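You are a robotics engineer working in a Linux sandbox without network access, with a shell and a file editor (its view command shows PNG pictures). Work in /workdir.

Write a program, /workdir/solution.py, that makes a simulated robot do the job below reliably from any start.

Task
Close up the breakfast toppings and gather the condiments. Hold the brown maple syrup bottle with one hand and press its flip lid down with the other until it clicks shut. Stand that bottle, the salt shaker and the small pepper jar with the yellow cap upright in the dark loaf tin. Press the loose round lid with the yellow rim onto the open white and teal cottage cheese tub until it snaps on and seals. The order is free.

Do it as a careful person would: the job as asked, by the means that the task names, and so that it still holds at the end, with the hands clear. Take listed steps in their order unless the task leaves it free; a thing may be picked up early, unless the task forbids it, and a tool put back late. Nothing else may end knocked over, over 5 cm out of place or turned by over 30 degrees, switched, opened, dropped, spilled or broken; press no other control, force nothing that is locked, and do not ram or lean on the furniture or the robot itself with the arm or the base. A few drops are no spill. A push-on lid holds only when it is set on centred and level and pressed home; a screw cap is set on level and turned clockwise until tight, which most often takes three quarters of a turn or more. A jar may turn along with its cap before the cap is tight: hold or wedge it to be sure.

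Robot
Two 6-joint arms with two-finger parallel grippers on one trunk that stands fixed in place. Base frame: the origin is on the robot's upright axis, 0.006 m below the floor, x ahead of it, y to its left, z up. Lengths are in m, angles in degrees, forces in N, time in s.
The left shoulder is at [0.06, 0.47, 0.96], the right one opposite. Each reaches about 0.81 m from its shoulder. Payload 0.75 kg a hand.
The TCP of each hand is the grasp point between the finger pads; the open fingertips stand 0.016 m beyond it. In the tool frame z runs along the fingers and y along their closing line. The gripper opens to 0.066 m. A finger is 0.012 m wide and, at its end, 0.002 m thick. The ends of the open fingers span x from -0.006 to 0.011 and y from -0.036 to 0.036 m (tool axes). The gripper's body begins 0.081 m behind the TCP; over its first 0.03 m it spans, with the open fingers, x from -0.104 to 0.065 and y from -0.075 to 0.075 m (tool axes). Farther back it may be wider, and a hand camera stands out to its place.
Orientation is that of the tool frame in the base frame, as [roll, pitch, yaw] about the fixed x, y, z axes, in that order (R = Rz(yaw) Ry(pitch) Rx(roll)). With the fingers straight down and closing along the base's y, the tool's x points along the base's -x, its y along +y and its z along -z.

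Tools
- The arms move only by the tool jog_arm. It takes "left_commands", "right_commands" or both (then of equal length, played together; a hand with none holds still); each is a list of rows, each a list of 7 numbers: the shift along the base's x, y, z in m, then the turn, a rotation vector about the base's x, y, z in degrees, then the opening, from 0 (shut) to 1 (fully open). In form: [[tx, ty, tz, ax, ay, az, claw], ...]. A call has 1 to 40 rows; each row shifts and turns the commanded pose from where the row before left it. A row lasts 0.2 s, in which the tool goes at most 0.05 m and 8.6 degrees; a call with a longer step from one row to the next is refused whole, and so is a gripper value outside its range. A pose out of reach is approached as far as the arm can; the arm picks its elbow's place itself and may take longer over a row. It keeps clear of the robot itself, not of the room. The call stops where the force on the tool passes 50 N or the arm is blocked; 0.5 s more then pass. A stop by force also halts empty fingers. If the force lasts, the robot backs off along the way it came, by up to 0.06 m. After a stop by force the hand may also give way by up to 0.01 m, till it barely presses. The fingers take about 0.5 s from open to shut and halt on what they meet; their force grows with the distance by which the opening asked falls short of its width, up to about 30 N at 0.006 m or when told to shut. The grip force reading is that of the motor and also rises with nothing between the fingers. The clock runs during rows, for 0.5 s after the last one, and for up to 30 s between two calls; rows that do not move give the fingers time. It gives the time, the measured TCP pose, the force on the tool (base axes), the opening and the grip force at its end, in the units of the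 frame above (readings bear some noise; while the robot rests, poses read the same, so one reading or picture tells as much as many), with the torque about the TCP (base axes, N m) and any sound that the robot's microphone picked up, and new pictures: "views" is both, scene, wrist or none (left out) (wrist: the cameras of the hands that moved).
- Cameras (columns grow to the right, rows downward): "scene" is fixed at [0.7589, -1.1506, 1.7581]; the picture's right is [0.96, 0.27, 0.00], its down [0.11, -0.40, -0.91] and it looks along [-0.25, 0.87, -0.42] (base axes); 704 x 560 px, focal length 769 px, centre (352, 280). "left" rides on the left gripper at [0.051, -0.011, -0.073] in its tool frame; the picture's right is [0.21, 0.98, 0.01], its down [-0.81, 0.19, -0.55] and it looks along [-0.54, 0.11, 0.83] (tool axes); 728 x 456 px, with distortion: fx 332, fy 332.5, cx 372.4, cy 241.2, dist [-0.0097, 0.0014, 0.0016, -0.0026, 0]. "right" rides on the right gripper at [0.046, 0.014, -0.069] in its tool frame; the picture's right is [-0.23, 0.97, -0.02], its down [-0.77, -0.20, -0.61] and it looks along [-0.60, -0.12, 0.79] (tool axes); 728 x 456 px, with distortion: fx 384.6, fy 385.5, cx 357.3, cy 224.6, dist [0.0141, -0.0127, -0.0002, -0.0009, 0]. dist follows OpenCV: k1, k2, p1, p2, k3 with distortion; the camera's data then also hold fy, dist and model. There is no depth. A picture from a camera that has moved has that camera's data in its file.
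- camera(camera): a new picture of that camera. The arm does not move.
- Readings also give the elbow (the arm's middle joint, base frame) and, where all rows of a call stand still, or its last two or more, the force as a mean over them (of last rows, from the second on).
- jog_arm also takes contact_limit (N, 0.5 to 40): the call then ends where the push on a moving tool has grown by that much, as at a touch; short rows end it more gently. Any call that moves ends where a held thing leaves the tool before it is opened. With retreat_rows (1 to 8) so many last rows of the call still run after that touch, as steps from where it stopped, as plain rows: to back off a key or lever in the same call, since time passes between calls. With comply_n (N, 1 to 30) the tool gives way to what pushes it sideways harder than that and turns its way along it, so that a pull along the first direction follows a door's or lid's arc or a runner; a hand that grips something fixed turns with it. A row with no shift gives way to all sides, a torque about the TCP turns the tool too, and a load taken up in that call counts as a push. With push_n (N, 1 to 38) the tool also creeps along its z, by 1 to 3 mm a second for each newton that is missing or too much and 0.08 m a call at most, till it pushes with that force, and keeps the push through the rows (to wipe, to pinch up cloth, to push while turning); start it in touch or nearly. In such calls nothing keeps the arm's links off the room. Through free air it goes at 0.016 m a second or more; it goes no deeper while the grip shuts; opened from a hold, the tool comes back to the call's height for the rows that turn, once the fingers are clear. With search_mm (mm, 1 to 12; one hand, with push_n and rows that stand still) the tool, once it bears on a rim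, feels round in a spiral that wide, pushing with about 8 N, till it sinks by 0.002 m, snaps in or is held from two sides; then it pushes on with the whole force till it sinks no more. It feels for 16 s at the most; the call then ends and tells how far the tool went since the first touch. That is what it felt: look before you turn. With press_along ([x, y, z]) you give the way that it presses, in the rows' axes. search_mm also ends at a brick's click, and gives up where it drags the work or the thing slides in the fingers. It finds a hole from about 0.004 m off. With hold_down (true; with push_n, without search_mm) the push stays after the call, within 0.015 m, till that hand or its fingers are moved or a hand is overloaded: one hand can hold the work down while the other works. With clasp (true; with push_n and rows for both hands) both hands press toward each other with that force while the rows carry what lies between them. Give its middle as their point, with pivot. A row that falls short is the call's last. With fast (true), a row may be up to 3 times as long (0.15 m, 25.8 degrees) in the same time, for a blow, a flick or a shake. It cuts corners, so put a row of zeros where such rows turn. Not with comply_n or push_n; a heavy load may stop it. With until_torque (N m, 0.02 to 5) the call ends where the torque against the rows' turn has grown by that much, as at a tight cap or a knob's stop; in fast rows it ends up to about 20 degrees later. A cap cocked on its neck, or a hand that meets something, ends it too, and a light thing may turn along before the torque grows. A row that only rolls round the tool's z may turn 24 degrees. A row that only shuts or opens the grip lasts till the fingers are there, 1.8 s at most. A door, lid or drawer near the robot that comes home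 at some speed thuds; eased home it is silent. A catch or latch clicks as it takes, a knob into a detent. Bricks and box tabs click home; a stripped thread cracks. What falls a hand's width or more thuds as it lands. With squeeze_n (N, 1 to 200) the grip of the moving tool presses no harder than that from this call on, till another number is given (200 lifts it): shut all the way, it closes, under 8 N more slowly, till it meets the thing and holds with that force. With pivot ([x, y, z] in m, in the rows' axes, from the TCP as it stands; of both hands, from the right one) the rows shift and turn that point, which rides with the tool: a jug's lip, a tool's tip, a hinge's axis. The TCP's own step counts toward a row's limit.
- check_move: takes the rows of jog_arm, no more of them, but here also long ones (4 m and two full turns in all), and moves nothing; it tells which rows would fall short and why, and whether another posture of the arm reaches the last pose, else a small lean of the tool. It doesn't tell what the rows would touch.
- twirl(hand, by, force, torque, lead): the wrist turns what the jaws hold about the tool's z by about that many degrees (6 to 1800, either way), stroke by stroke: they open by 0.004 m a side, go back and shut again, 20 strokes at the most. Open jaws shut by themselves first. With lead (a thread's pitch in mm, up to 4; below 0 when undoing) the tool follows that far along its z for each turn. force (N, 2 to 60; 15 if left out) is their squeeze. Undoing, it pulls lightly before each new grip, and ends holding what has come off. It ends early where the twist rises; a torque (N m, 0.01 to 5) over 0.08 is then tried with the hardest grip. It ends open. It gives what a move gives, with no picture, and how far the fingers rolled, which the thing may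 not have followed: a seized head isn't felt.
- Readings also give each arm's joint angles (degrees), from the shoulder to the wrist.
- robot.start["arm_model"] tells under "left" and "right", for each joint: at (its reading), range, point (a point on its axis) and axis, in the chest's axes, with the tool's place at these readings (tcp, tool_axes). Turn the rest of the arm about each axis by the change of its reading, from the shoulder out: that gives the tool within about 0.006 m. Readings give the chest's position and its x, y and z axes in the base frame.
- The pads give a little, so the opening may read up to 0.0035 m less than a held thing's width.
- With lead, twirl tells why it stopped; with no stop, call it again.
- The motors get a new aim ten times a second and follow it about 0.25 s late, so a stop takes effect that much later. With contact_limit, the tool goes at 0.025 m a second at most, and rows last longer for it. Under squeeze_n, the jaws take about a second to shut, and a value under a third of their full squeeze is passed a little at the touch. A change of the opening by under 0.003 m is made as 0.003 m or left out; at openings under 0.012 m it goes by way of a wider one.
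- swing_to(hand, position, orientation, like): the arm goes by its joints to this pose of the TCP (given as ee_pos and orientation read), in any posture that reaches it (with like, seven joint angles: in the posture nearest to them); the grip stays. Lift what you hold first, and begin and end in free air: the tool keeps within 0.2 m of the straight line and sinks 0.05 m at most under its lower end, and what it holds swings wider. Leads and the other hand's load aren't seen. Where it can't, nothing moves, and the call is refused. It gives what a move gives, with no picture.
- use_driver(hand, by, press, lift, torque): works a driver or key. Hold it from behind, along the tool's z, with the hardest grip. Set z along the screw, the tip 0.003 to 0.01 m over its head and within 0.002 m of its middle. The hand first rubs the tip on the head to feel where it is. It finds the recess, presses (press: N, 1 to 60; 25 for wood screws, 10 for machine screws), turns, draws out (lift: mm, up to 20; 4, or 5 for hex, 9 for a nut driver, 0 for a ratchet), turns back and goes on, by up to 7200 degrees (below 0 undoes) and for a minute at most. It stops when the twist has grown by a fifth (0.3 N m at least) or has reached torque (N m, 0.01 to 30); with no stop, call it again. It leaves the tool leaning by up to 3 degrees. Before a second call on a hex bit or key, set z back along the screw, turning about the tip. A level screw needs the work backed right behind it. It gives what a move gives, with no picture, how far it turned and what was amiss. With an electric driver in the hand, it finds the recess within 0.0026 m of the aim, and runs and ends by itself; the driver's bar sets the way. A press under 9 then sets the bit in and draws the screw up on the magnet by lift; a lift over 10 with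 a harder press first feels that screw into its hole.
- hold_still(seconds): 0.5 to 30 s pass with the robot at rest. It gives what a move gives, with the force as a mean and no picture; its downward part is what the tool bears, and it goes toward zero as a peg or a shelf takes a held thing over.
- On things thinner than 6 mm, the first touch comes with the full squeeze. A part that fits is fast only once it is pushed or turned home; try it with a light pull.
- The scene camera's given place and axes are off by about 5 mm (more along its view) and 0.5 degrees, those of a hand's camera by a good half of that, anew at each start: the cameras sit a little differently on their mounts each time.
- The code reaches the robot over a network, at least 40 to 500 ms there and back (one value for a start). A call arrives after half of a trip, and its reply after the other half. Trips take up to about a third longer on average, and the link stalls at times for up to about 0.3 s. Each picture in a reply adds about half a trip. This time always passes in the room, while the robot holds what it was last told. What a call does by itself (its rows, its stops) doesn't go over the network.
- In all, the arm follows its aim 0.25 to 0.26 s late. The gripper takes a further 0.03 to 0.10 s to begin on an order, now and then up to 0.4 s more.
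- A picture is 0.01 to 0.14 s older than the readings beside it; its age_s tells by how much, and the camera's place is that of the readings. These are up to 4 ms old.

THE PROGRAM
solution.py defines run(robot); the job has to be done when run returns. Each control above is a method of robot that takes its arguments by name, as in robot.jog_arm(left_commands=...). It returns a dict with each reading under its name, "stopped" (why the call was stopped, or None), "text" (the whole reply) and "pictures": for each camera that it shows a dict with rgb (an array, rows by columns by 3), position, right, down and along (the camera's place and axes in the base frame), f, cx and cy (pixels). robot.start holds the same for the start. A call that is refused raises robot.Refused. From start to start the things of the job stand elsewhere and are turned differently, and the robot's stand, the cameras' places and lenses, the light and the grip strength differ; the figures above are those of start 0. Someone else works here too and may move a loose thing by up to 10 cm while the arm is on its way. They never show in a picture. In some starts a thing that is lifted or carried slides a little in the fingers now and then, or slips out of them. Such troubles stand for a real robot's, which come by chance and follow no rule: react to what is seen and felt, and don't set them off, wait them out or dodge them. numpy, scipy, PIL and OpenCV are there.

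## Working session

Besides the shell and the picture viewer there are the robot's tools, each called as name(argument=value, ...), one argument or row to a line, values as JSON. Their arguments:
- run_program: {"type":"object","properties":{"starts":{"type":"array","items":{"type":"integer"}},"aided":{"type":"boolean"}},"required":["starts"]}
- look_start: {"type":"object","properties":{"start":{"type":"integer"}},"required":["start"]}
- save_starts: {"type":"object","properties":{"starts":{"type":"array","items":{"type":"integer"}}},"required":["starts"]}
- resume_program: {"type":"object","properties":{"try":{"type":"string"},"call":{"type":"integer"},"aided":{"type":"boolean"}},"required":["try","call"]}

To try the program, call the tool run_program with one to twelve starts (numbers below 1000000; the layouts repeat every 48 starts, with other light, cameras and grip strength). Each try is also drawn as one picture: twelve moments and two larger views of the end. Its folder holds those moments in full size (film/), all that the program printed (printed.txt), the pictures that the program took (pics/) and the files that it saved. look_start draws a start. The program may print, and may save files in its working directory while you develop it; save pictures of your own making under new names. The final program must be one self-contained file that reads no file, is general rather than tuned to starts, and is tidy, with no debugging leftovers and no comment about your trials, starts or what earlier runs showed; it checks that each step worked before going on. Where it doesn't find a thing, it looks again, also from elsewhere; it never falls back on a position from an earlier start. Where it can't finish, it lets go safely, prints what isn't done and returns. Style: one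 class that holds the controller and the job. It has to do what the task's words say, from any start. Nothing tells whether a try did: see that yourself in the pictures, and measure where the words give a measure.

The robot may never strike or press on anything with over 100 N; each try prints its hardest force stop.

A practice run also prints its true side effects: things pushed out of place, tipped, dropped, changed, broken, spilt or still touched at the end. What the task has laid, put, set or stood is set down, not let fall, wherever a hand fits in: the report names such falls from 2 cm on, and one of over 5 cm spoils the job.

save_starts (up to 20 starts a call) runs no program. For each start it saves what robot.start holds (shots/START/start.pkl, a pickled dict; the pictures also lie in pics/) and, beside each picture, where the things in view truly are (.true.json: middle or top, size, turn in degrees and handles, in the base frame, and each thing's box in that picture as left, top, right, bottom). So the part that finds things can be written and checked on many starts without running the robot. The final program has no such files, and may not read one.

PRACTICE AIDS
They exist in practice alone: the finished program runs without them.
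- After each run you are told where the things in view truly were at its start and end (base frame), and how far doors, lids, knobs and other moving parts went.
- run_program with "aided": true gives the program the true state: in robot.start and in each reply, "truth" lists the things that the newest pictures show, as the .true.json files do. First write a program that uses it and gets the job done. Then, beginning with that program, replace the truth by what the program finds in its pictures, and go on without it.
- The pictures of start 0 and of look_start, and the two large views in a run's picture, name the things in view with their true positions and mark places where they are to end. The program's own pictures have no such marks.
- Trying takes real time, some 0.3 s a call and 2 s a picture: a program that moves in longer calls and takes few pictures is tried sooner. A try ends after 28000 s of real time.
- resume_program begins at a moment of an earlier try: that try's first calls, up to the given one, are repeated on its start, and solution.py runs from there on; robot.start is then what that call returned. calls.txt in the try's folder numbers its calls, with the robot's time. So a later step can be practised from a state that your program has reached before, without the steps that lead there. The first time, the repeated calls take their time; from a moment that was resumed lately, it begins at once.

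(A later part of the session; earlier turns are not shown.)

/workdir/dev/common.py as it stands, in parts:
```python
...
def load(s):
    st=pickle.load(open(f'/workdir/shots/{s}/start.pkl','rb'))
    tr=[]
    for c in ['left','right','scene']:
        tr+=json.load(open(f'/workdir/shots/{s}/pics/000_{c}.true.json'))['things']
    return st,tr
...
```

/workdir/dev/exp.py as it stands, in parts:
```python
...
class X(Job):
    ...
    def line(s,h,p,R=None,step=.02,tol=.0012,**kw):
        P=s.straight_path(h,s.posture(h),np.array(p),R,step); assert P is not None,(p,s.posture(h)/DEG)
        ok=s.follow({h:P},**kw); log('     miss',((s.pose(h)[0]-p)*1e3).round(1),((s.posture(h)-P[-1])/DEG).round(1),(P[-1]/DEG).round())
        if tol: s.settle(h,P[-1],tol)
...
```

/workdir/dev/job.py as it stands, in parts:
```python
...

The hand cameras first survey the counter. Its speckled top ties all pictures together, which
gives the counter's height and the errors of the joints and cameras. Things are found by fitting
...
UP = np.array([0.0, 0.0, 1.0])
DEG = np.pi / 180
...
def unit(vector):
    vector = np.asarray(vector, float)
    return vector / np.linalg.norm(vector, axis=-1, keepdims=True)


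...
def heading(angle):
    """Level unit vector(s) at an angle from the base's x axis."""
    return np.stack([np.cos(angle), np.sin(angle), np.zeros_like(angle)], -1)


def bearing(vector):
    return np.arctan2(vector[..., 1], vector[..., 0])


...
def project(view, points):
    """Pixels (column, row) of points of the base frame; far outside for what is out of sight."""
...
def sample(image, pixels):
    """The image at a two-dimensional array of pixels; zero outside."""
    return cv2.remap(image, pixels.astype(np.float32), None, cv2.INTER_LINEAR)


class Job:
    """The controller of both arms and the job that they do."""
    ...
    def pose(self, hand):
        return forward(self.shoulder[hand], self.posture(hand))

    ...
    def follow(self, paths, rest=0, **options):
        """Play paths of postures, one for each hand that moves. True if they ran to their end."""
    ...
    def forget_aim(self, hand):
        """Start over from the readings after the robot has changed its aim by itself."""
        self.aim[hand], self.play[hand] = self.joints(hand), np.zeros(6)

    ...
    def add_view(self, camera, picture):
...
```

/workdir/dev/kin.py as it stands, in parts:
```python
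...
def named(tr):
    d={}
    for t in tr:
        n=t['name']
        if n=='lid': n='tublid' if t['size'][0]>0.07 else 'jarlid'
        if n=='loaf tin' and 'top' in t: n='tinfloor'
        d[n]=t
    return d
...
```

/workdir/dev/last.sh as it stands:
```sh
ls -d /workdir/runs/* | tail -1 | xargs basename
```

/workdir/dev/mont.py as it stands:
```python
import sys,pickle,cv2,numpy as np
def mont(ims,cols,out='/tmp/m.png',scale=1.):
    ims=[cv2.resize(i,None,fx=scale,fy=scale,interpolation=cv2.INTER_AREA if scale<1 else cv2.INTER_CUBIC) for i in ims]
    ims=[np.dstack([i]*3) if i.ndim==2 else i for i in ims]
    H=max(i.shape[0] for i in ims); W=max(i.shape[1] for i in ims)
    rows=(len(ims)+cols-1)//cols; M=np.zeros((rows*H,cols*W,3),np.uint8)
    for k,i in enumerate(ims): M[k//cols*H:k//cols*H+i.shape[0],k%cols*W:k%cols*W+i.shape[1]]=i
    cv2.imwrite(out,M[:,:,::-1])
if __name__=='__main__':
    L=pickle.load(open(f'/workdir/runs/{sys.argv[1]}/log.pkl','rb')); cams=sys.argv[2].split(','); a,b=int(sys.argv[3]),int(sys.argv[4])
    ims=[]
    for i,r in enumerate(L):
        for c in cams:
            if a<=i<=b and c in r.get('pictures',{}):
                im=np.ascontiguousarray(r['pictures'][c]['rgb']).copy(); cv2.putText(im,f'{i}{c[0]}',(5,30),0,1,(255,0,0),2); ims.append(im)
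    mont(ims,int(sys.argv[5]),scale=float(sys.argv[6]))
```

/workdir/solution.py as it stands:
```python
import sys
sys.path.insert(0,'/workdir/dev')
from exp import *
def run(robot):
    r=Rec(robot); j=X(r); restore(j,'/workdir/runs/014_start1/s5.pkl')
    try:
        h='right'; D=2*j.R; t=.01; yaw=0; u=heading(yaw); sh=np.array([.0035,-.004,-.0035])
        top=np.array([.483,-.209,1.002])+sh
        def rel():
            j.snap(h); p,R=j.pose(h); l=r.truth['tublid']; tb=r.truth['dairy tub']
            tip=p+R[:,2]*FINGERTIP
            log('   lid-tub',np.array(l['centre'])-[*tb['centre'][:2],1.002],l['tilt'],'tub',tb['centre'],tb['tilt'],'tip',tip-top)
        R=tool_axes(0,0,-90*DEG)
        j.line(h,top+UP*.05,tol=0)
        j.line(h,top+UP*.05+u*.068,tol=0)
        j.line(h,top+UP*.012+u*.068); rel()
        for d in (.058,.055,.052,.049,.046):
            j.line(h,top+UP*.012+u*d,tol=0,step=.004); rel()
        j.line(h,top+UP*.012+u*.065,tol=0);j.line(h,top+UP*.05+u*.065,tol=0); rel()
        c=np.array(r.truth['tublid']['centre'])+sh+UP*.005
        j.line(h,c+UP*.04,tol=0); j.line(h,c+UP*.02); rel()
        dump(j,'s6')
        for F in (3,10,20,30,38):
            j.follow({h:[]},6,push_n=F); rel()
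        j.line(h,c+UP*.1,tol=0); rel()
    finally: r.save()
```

resume_program(
  try="014_start1",
  call=80,
  aided=true,
)

```text
start 1: the program crashed; ended at 102 s after 1 calls; force stops 0; side effects: none; picture: runs/015_start1/film.png
truly, at the start (base frame, m): maple flavor bottle middle [0.359, 0.012, 0.975], turned -98.0 degrees; maple flavor bottle flip lid middle [0.395, 0.007, 1.073], turned to 137.3 degrees (shut 0.0, open 150.0); spice jar middle [0.48, 0.266, 0.94], turned -63.0 degrees; salt shaker middle [0.287, -0.074, 0.937], turned 20.0 degrees; dairy tub middle [0.484, -0.208, 0.945], turned -16.0 degrees; flour ramekin middle [0.411, -0.506, 0.913], turned -67.0 degrees; rolling pin middle [0.37, 0.603, 0.918], turned -58.0 degrees; lid middle [0.48, 0.266, 0.986], turned -63.0 degrees; lid middle [0.35, -0.267, 0.894], turned -95.0 degrees; pastry blender middle [0.428, -0.773, 0.902], turned -91.0 degrees
truly, at the end (base frame, m): maple flavor bottle middle [0.359, 0.012, 0.975], turned -98.0 degrees; maple flavor bottle flip lid middle [0.395, 0.007, 1.073], turned to 137.3 degrees (shut 0.0, open 150.0); spice jar middle [0.48, 0.266, 0.94], turned -63.0 degrees; salt shaker middle [0.287, -0.074, 0.937], turned 20.0 degrees; dairy tub middle [0.483, -0.209, 0.945], turned -16.0 degrees; lid middle [0.486, -0.209, 1.005], turned -97.0 degrees; cereal bowl middle [0.666, -0.309, 0.927], turned -89.0 degrees; loaf tin middle [0.543, 0.039, 0.925], turned 158.0 degrees; flour ramekin middle [0.411, -0.506, 0.913], turned -67.0 degrees; island middle drawer middle [0.505, 0.032, 0.745], slid to 0.0 (shut 0.0, open 0.413); butter pack middle [0.797, -0.469, 0.91], turned -88.0 degrees; plastic measuring cup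 middle [0.9, -0.277, 0.936], turned -124.0 degrees
truly, parts that move: maple flavor bottle flip lid turns from 0 (shut) to 150 (open) degrees: 137.3 at the start, 137.3 to 137.3 on the way, 137.3 at the end; island middle drawer slides from 0 (shut) to 413 (open) mm: 0 at the start, 0 to 0 on the way, 0 at the end
Traceback (most recent call last):
  File "solution.py", line 15, in run
    j.line(h,top+UP*.05+u*.068,tol=0)
    ~~~~~~^^^^^^^^^^^^^^^^^^^^^^^^^^^
  File "/workdir/dev/exp.py", line 24, in line
    P=s.straight_path(h,s.posture(h),np.array(p),R,step); assert P is not None,(p,s.posture(h)/DEG)
                                                                 ^^^^^^^^^^^^^
AssertionError: (array([ 0.5545, -0.213 ,  1.0485]), array([ 31.3234,  30.0022,  47.1628,  -0.4647, 101.9533, -58.2271]))
```

```bash
cd /workdir/dev; R=$(./last.sh); grep -v "miss\|#.*line" ../runs/$R/dev.txt | cut -c1-260 ; python3 mont.py $R left,right 1 100 5 .5
```

```text
Traceback (most recent call last):
  File "/workdir/dev/mont.py", line 16, in <module>
    mont(ims,int(sys.argv[5]),scale=float(sys.argv[6]))
    ~~~~^^^^^^^^^^^^^^^^^^^^^^^^^^^^^^^^^^^^^^^^^^^^^^^
  File "/workdir/dev/mont.py", line 5, in mont
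    H=max(i.shape[0] for i in ims); W=max(i.shape[1] for i in ims)
ValueError: max() iterable argument is empty
```

View /tmp/m.png

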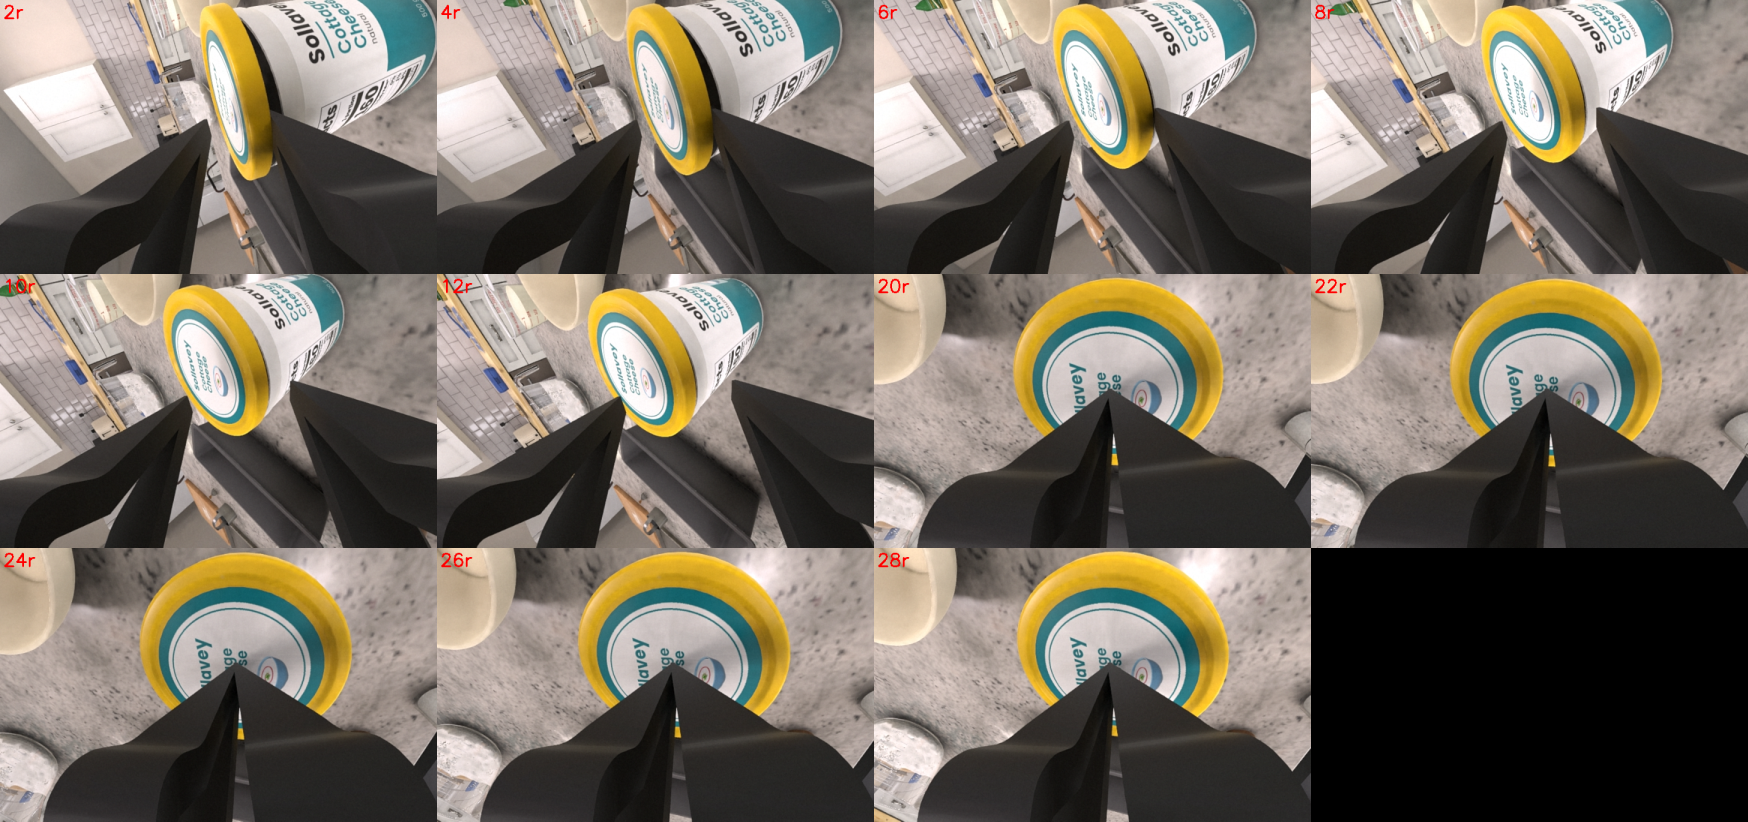

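```bash
cd /workdir; python3 - <<'EOF'
s=open('solution.py').read()
a=s.index("        j.line(h,top+UP*.05,tol=0)"); b=s.index("        c=np.array(r.truth['tublid']")
s=s[:a]+"""        p=j.pose(h)[0]; j.line(h,p-UP*.004,tol=0); rel()
        for d in range(4):
            j.line(h,j.pose(h)[0]-u*.002,tol=0,step=.004); rel()
"""+s[b:]
s=s.replace("j.line(h,c+UP*.1,tol=0)","j.line(h,c+UP*.05,tol=0)")
open('solution.py','w').write(s)
EOF

```

```text
(no output)
```

resume_program(
  try="014_start1",
  call=80,
  aided=true,
)

```text
start 1: the program ran to its end; ended at 120 s after 27 calls; force stops 1, the hardest at 50 N; side effects: none; picture: runs/016_start1/film.png
truly, at the start (base frame, m): maple flavor bottle middle [0.359, 0.012, 0.975], turned -98.0 degrees; maple flavor bottle flip lid middle [0.395, 0.007, 1.073], turned to 137.3 degrees (shut 0.0, open 150.0); spice jar middle [0.48, 0.266, 0.94], turned -63.0 degrees; salt shaker middle [0.287, -0.074, 0.937], turned 20.0 degrees; dairy tub middle [0.484, -0.208, 0.945], turned -16.0 degrees; flour ramekin middle [0.411, -0.506, 0.913], turned -67.0 degrees; rolling pin middle [0.37, 0.603, 0.918], turned -58.0 degrees; lid middle [0.48, 0.266, 0.986], turned -63.0 degrees; lid middle [0.35, -0.267, 0.894], turned -95.0 degrees; pastry blender middle [0.428, -0.773, 0.902], turned -91.0 degrees
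truly, at the end (base frame, m): maple flavor bottle middle [0.359, 0.012, 0.975], turned -98.0 degrees; maple flavor bottle flip lid middle [0.395, 0.007, 1.073], turned to 137.3 degrees (shut 0.0, open 150.0); spice jar middle [0.48, 0.266, 0.94], turned -63.0 degrees; salt shaker middle [0.287, -0.074, 0.937], turned 20.0 degrees; dairy tub middle [0.481, -0.208, 0.945], turned -16.0 degrees; lid middle [0.485, -0.207, 1.005], turned -96.0 degrees; cereal bowl middle [0.666, -0.309, 0.927], turned -89.0 degrees; loaf tin middle [0.543, 0.039, 0.925], turned 158.0 degrees; flour ramekin middle [0.411, -0.506, 0.913], turned -67.0 degrees; island middle drawer middle [0.505, 0.032, 0.745], slid to 0.0 (shut 0.0, open 0.413); butter pack middle [0.797, -0.469, 0.91], turned -88.0 degrees; plastic measuring cup middle [0.9, -0.277, 0.936], turned -124.0 degrees
truly, parts that move: maple flavor bottle flip lid turns from 0 (shut) to 150 (open) degrees: 137.3 at the start, 137.3 to 137.3 on the way, 137.3 at the end; island middle drawer slides from 0 (shut) to 413 (open) mm: 0 at the start, 0 to 0 on the way, 0 at the end
```

```bash
cd /workdir/dev; R=$(./last.sh); grep -v "miss\|#.*line" ../runs/$R/dev.txt | cut -c1-260
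```

```text
   lid-tub [0.003 0.    0.003] 5 tub [0.483, -0.209, 0.945] 0 tip [ 0.001  -0.0002  0.0096]
   lid-tub [0.002 0.    0.003] 5 tub [0.483, -0.209, 0.945] 0 tip [-0.0002 -0.001   0.0098]
   lid-tub [0.002 0.    0.003] 5 tub [0.483, -0.209, 0.945] 0 tip [-0.0012 -0.0015  0.0096]
   lid-tub [0.002 0.    0.003] 5 tub [0.483, -0.209, 0.945] 0 tip [-0.0028 -0.0025  0.0101]
   lid-tub [0.002 0.    0.003] 5 tub [0.483, -0.209, 0.945] 0 tip [-0.0053 -0.002   0.0102]
   lid-tub [0.002 0.    0.003] 5 tub [0.483, -0.209, 0.945] 0 tip [ 0.003  -0.0002  0.0122]
STATE s6 at call 15
  #16 111.3 jog_arm _run_module_as_main/_run_code r6 [0.4844, -0.2107, 1.0263] F[18.7, 11.4, 11.9] w0.0 22.1  
   lid-tub [0.002 0.    0.003] 5 tub [0.483, -0.209, 0.945] 0 tip [ 0.0026 -0.0004  0.0097]
  #18 113.2 jog_arm _run_module_as_main/_run_code r6 [0.4843, -0.2109, 1.0263] F[16.8, 9.9, 17.5] w0.0 21.6  
   lid-tub [0.002 0.    0.003] 5 tub [0.483, -0.209, 0.945] 0 tip [ 0.0028 -0.0003  0.0097]
  #20 115.2 jog_arm _run_module_as_main/_run_code r6 [0.4843, -0.211, 1.0263] F[10.8, 6.8, 27.0] w0.0 21.8  
   lid-tub [0.003 0.001 0.003] 5 tub [0.483, -0.209, 0.945] 0 tip [ 0.0027 -0.0003  0.0091]
  #22 117.4 jog_arm _run_module_as_main/_run_code r6 [0.4848, -0.211, 1.0259] F[12.1, 6.3, 41.8] w0.0 21.9  
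   lid-tub [0.003 0.001 0.003] 6 tub [0.483, -0.209, 0.945] 0 tip [0.004  0.     0.0097]
  #24 119.1 jog_arm _run_module_as_main/_run_code r6 [0.4863, -0.2112, 1.027] F[-7.4, -5.5, -3.9] w0.0 0.1 stopped in row 6 (right hand): the force on the tool passed its limit at 50 N (the readings are from after the stop); the commanded pose is now the measu
   lid-tub [0.004 0.    0.003] 6 tub [0.481, -0.208, 0.945] 0 tip [ 0.0065 -0.0004  0.0111]
   lid-tub [0.004 0.001 0.003] 6 tub [0.481, -0.208, 0.945] 0 tip [0.0045 0.0014 0.0391]
```

```bash
cd /workdir; python3 - <<'EOF'
s=open('solution.py').read()
a=s.index("        p=j.pose(h)[0]; j.line(h,p-UP*.004"); b=s.index("        c=np.array(r.truth['tublid']")
s=s[:a]+"""        j.follow({h:[]},4,push_n=2); rel()
        for d in range(5):
            j.reading=r.jog_arm(right_commands=[[-.001,0,0,0,0,0,0]]*3,push_n=2); rel()
        j.forget_aim(h)
"""+s[b:]
s=s.replace("(3,10,20,30,38)","(3,10,20,30)")
open('solution.py','w').write(s)
EOF

```

```text
(no output)
```

resume_program(
  try="014_start1",
  call=80,
  aided=true,
)

```text
start 1: the program ran to its end; ended at 122 s after 27 calls; force stops 0; side effects: yoghurt/cap is still touched; picture: runs/017_start1/film.png
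truly, at the start (base frame, m): maple flavor bottle middle [0.359, 0.012, 0.975], turned -98.0 degrees; maple flavor bottle flip lid middle [0.395, 0.007, 1.073], turned to 137.3 degrees (shut 0.0, open 150.0); spice jar middle [0.48, 0.266, 0.94], turned -63.0 degrees; salt shaker middle [0.287, -0.074, 0.937], turned 20.0 degrees; dairy tub middle [0.484, -0.208, 0.945], turned -16.0 degrees; flour ramekin middle [0.411, -0.506, 0.913], turned -67.0 degrees; rolling pin middle [0.37, 0.603, 0.918], turned -58.0 degrees; lid middle [0.48, 0.266, 0.986], turned -63.0 degrees; lid middle [0.35, -0.267, 0.894], turned -95.0 degrees; pastry blender middle [0.428, -0.773, 0.902], turned -91.0 degrees
truly, at the end (base frame, m): maple flavor bottle middle [0.359, 0.012, 0.975], turned -98.0 degrees; maple flavor bottle flip lid middle [0.395, 0.007, 1.073], turned to 137.3 degrees (shut 0.0, open 150.0); spice jar middle [0.48, 0.266, 0.94], turned -63.0 degrees; salt shaker middle [0.287, -0.074, 0.937], turned 20.0 degrees; dairy tub middle [0.48, -0.209, 0.945], turned -19.0 degrees; lid middle [0.48, -0.209, 1.001], turned -99.0 degrees; cereal bowl middle [0.666, -0.309, 0.927], turned -89.0 degrees; loaf tin middle [0.543, 0.039, 0.925], turned 158.0 degrees; flour ramekin middle [0.411, -0.506, 0.913], turned -67.0 degrees; island middle drawer middle [0.505, 0.032, 0.745], slid to 0.0 (shut 0.0, open 0.413); butter pack middle [0.797, -0.469, 0.91], turned -88.0 degrees; plastic measuring cup middle [0.9, -0.277, 0.936], turned -124.0 degrees
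truly, parts that move: maple flavor bottle flip lid turns from 0 (shut) to 150 (open) degrees: 137.3 at the start, 137.3 to 137.3 on the way, 137.3 at the end; island middle drawer slides from 0 (shut) to 413 (open) mm: 0 at the start, 0 to 0 on the way, 0 at the end
```

```bash
cd /workdir/dev; R=$(./last.sh); grep -v "miss\|#.*line" ../runs/$R/dev.txt | cut -c1-260
```

```text
  #1 102.2 jog_arm _run_module_as_main/_run_code r4 [0.4834, -0.2103, 1.0262] F[23.0, 14.6, 10.8] w0.0 22.0  
   lid-tub [0.003 0.    0.003] 5 tub [0.483, -0.209, 0.945] 0 tip [ 0.0011 -0.0002  0.0096]
  #3 103.6 jog_arm _run_module_as_main/_run_code r3 [0.4821, -0.2111, 1.0266] F[24.1, 14.0, 10.0] w0.0 21.9  
   lid-tub [0.002 0.    0.003] 4 tub [0.483, -0.209, 0.945] 0 tip [-0.0002 -0.001   0.0101]
  #5 104.9 jog_arm _run_module_as_main/_run_code r3 [0.479, -0.2124, 1.0266] F[23.6, 12.0, 10.7] w0.0 22.0  
   lid-tub [0.002 0.    0.003] 5 tub [0.482, -0.209, 0.945] 0 tip [-0.0025 -0.0023  0.0104]
  #7 106.3 jog_arm _run_module_as_main/_run_code r3 [0.4764, -0.2131, 1.0268] F[22.6, 11.9, 10.2] w0.0 21.6  
   lid-tub [0.002 0.    0.003] 4 tub [0.481, -0.21, 0.945] 0 tip [-0.0056 -0.0032  0.01  ]
  #9 107.7 jog_arm _run_module_as_main/_run_code r3 [0.4736, -0.2125, 1.0268] F[21.8, 11.2, 11.5] w0.0 21.5  
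   lid-tub [0.002 0.    0.003] 5 tub [0.479, -0.21, 0.945] 0 tip [-0.0089 -0.0023  0.0102]
  #11 109.0 jog_arm _run_module_as_main/_run_code r3 [0.4693, -0.2122, 1.0255] F[15.9, 9.3, 6.2] w0.0 21.9  
   lid-tub [0. 0. 0.] 0 tub [0.479, -0.21, 0.945] 0 tip [-0.0133 -0.0019  0.0093]
   lid-tub [0. 0. 0.] 0 tub [0.479, -0.21, 0.945] 0 tip [-0.0034 -0.0014  0.0086]
STATE s6 at call 17
  #18 114.8 jog_arm _run_module_as_main/_run_code r6 [0.4795, -0.2113, 1.023] F[19.5, 11.1, 11.3] w0.0 22.1  
   lid-tub [0. 0. 0.] 0 tub [0.479, -0.21, 0.945] 0 tip [-0.0024 -0.0008  0.0069]
  #20 116.8 jog_arm _run_module_as_main/_run_code r6 [0.4792, -0.2114, 1.023] F[16.3, 8.9, 16.7] w0.0 21.7  
   lid-tub [0. 0. 0.] 0 tub [0.479, -0.21, 0.945] 0 tip [-0.0024 -0.0008  0.0065]
  #22 118.7 jog_arm _run_module_as_main/_run_code r6 [0.4788, -0.2116, 1.0229] F[10.7, 4.1, 27.5] w0.0 21.8  
   lid-tub [0. 0. 0.] 0 tub [0.479, -0.21, 0.945] 0 tip [-0.0022 -0.0011  0.0064]
  #24 120.7 jog_arm _run_module_as_main/_run_code r6 [0.4802, -0.2108, 1.0215] F[11.4, 4.7, 40.2] w0.0 22.1  ['heard: snap']
   lid-tub [ 0.     0.    -0.001] 0 tub [0.481, -0.209, 0.945] 0 tip [-0.0002 -0.0003  0.0051]
   lid-tub [ 0.     0.    -0.001] 0 tub [0.48, -0.209, 0.945] 0 tip [-0.0017 -0.0001  0.0058]
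```

```bash
cd /workdir/dev; cat common.py; cat > /tmp/o.py <<'EOF'
import sys; sys.path.insert(0,'/workdir/dev')
from common import load
from kin import named
import numpy as np
print('s  z0   | (L,R dist) tub lid bottle jar salt tin')
for s in range(48):
    st,tr=load(s); n=named(tr); o=[]
    for k in ['dairy tub','tublid','maple flavor bottle','spice jar','salt shaker','loaf tin']:
        if k not in n: o.append('  -- '); continue
        c=np.array(n[k]['centre'][:2]); o.append('%2d/%2d'%tuple(min(99,100*np.linalg.norm(c-[.06,y])) for y in(.47,-.47)))
    print('%2d'%s,'%d'%(n['dairy tub']['foot_top_z'][0]*100),*o)
EOF
python3 /tmp/o.py
```

```text
import pickle, json, numpy as np, cv2, os
def load(s):
    st=pickle.load(open(f'/workdir/shots/{s}/start.pkl','rb'))
    tr=[]
    for c in ['left','right','scene']:
        tr+=json.load(open(f'/workdir/shots/{s}/pics/000_{c}.true.json'))['things']
    return st,tr
def named(tr):
    d={}
    for t in tr:
        n=t['name']
        if n=='lid': n='tublid' if t['size'][0]>0.07 else 'jarlid'
        if n=='loaf tin' and 'top' in t: n='tinfloor'
        d[n]=t
    return d
def starts():
    return sorted(int(x) for x in os.listdir('/workdir/shots'))
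s  z0   | (L,R dist) tub lid bottle jar salt tin
 0 92 50/83 45/67 39/99 41/99 30/80 62/99
 1 88 79/49 79/35 54/56 46/84 58/45   -- 
 2 90 55/97 44/77 31/99 32/97 41/99   -- 
 3 89 81/53 71/36 54/52 29/85 58/43   -- 
 4 91 79/65 83/42 55/61 46/65 68/50 57/87
 5 83 74/56 68/40 46/60 30/81 54/54 58/82
 6 91 80/62 75/48 43/70 64/59 45/79   -- 
 7 90 71/54 74/38 37/67 23/85 59/48   -- 
 8 92 75/63 72/50 43/70 31/97 62/58   -- 
 9 90 99/49   --  98/38 99/34 93/61   -- 
10 88 69/47 76/31 40/65 54/53 36/80 63/73
11 90 99/43   --  91/42 99/47 97/60   -- 
12 80 78/48 77/37 53/50 43/70 65/39 64/64
13 79 73/46 65/41 36/69 34/89 54/45 51/77
14 79 72/55 63/46 45/74 50/55 34/92 63/76
15 92 99/56 99/39 99/36 97/28 83/54 99/55
16 79 83/59 78/43 56/50 42/65 59/55 61/71
17 89 64/62 68/47 46/69 47/58 37/67 59/89
18 82 79/57 71/42 55/57 44/73 50/54 61/83
19 83 82/46 69/44 45/59 65/60 39/88 62/82
20 82 77/52 76/39 50/69 43/79 65/48 69/78
21 92 85/63 87/45 65/71 42/72 51/60   -- 
22 80 62/55   --  37/63 53/50 28/82 52/88
23 79 83/49 83/34 60/57 32/76 71/53 67/77
24 90 58/96 45/78 34/99 30/97 47/99   -- 
25 82 78/52 75/39 43/68 34/76 49/58 65/66
26 78 68/50 63/43 36/79 44/65 52/62 64/76
27 80 71/51 76/31 43/60 33/72 63/40 56/78
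28 91 83/65 78/42 50/57 34/73 61/45 52/89
29 89 68/55 77/42 47/67 53/58 38/79 61/85
30 89 99/53   --  99/38 99/48 99/35   -- 
31 82 65/64   --  35/74 48/59 58/53 54/84
32 78 76/47 75/35 49/56 35/79 63/52 66/78
33 90 59/99 33/81 31/99 40/98 49/99   -- 
34 91 93/53 84/34 56/53 72/39 50/74   -- 
35 81 79/55 77/44 65/51 57/56 47/69 67/70
36 93 99/45 99/34 99/38 95/45 99/31 99/56
37 80 81/57 72/36 44/59 35/69 65/50 51/76
38 82 73/56 77/37 29/81 44/62 63/48 57/84
39 92 55/99 47/76 41/99 43/99 40/92   -- 
40 79 94/53 94/29 60/52 64/42 51/66 69/64
41 88 83/59 71/39 43/62 57/48 39/76 62/78
42 89 79/44 81/31 42/65 54/54 44/83   -- 
43 80 80/52 78/39 51/56 63/56 36/80 61/73
44 82 73/53 74/40 52/72 47/64 60/60 64/82
45 80 77/54 74/40 46/63 55/56 39/87 62/78
46 81 80/38 69/36 30/83 54/53 61/46 61/68
47 91 76/50 70/40 36/70 35/85 48/56   -- 
```

```bash
cd /workdir/dev; cat > /tmp/o.py <<'EOF'
import sys; sys.path.insert(0,'/workdir/dev')
from common import *
from job import *
from mont import mont
class R: pass
best={}
for s in range(52):
    st,tr=load(s); n=named(tr); r=R(); r.start=st; j=Job(r); v=j.add_view('scene',st['pictures']['scene'])
    for k in ['maple flavor bottle','spice jar','salt shaker','dairy tub']:
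        if k not in n: continue
        c=np.array(n[k]['centre']); d=c-v.position; el=np.arcsin(-unit(d)[2]); sc=v.lens[0,0]/np.linalg.norm(d)*np.cos(el)**3
        key=k
        if 'bottle' in k:
            a=abs(np.cos(bearing(d)-n[k]['yaw']*DEG))
            if a>.93: key+='side'
            elif a<.35: key+='front'
            else: continue
        best.setdefault(key,[]).append((sc,s,el,v,n[k]))
ims=[]
for k,L in sorted(best.items()):
    L.sort(key=lambda x:-x[0])
    for sc,s,el,v,t in L[:2 if 'salt' not in k else 4]:
        c=np.array(t['centre']); H=t['size'][2]; c[2]=t['foot_top_z'][0]; e=heading(bearing(c-v.position)-np.pi/2)
        a,b=np.meshgrid(np.arange(-.5,.5,1/300)*H,np.arange(1.3,-.1,-1/300)*H)
        im=sample(v.rgb,project(v,c+a[...,None]*e+b[...,None]*UP)); im[::30,::4]=(255,0,0); im[::4,::30]=(255,0,0)
        cv2.putText(im,f"{s} {el/DEG:.0f} {t['size']}",(2,15),0,.45,(0,0,255),1); ims.append(im)
mont(ims,6)
EOF
python3 /tmp/o.py
```

```text
(no output)
```

View /tmp/m.png

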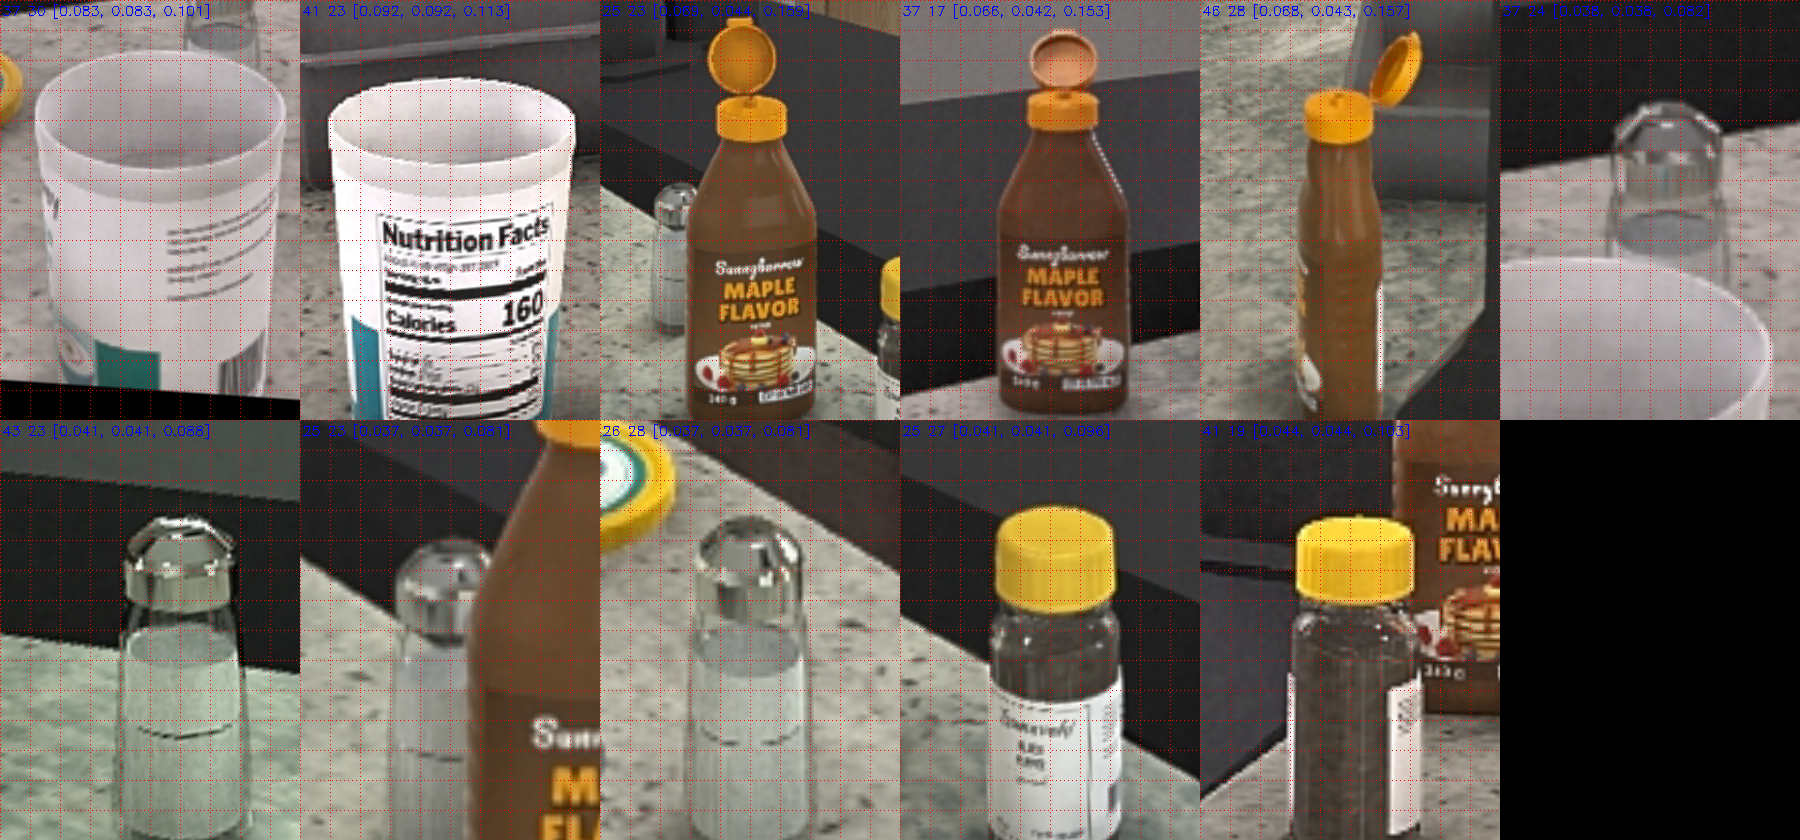

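```bash
cd /workdir/dev; cat > /tmp/o.py <<'EOF'
import sys; sys.path.insert(0,'/workdir/dev')
from common import *
from mont import mont
ims=[]
for s in (9,11,15,30,36,40,34,21,33):
    st,tr=load(s); im=np.ascontiguousarray(st['pictures']['scene']['rgb']).copy(); cv2.putText(im,str(s),(5,30),0,1,(255,0,0),2); ims.append(cv2.resize(im,(600,int(600*im.shape[0]/im.shape[1]))))
mont(ims,3)
near={}
for s in range(48):
    st,tr=load(s)
    for t in tr:
        if 'foot_top_z' in t:
            d=min(np.linalg.norm(np.array(t['centre'][:2])-[.06,y]) for y in (.47,-.47)); near.setdefault(t['name'],[]).append((round(d,2),s,t['size']))
for k,v in near.items(): print(k,len(v),min(v))
EOF
python3 /tmp/o.py | sed 's/np.float64//'
```

```text
maple flavor bottle 144 ((0.3), 38, [0.069, 0.044, 0.159])
spice jar 144 ((0.24), 7, [0.045, 0.045, 0.106])
salt shaker 144 ((0.28), 22, [0.04, 0.04, 0.08])
dairy tub 144 ((0.39), 46, [0.085, 0.085, 0.103])
pastry blender 60 ((0.36), 22, [0.11, 0.104, 0.025])
lid 267 ((0.24), 7, [0.041, 0.041, 0.019])
kitchen scale 6 ((0.61), 24, [0.177, 0.229, 0.019])
loaf tin 96 ((0.51), 37, [0.23, 0.12, 0.065])
flour ramekin 75 ((0.25), 12, [0.085, 0.083, 0.044])
rolling pin 48 ((0.23), 37, [0.367, 0.047, 0.047])
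cereal bowl 54 ((0.48), 27, [0.137, 0.135, 0.061])
butter pack 3 ((0.56), 3, [0.109, 0.063, 0.039])
teaspoon 33 ((0.41), 10, [0.151, 0.031, 0.014])
biscuit ring 12 ((0.57), 47, [0.075, 0.073, 0.086])
```

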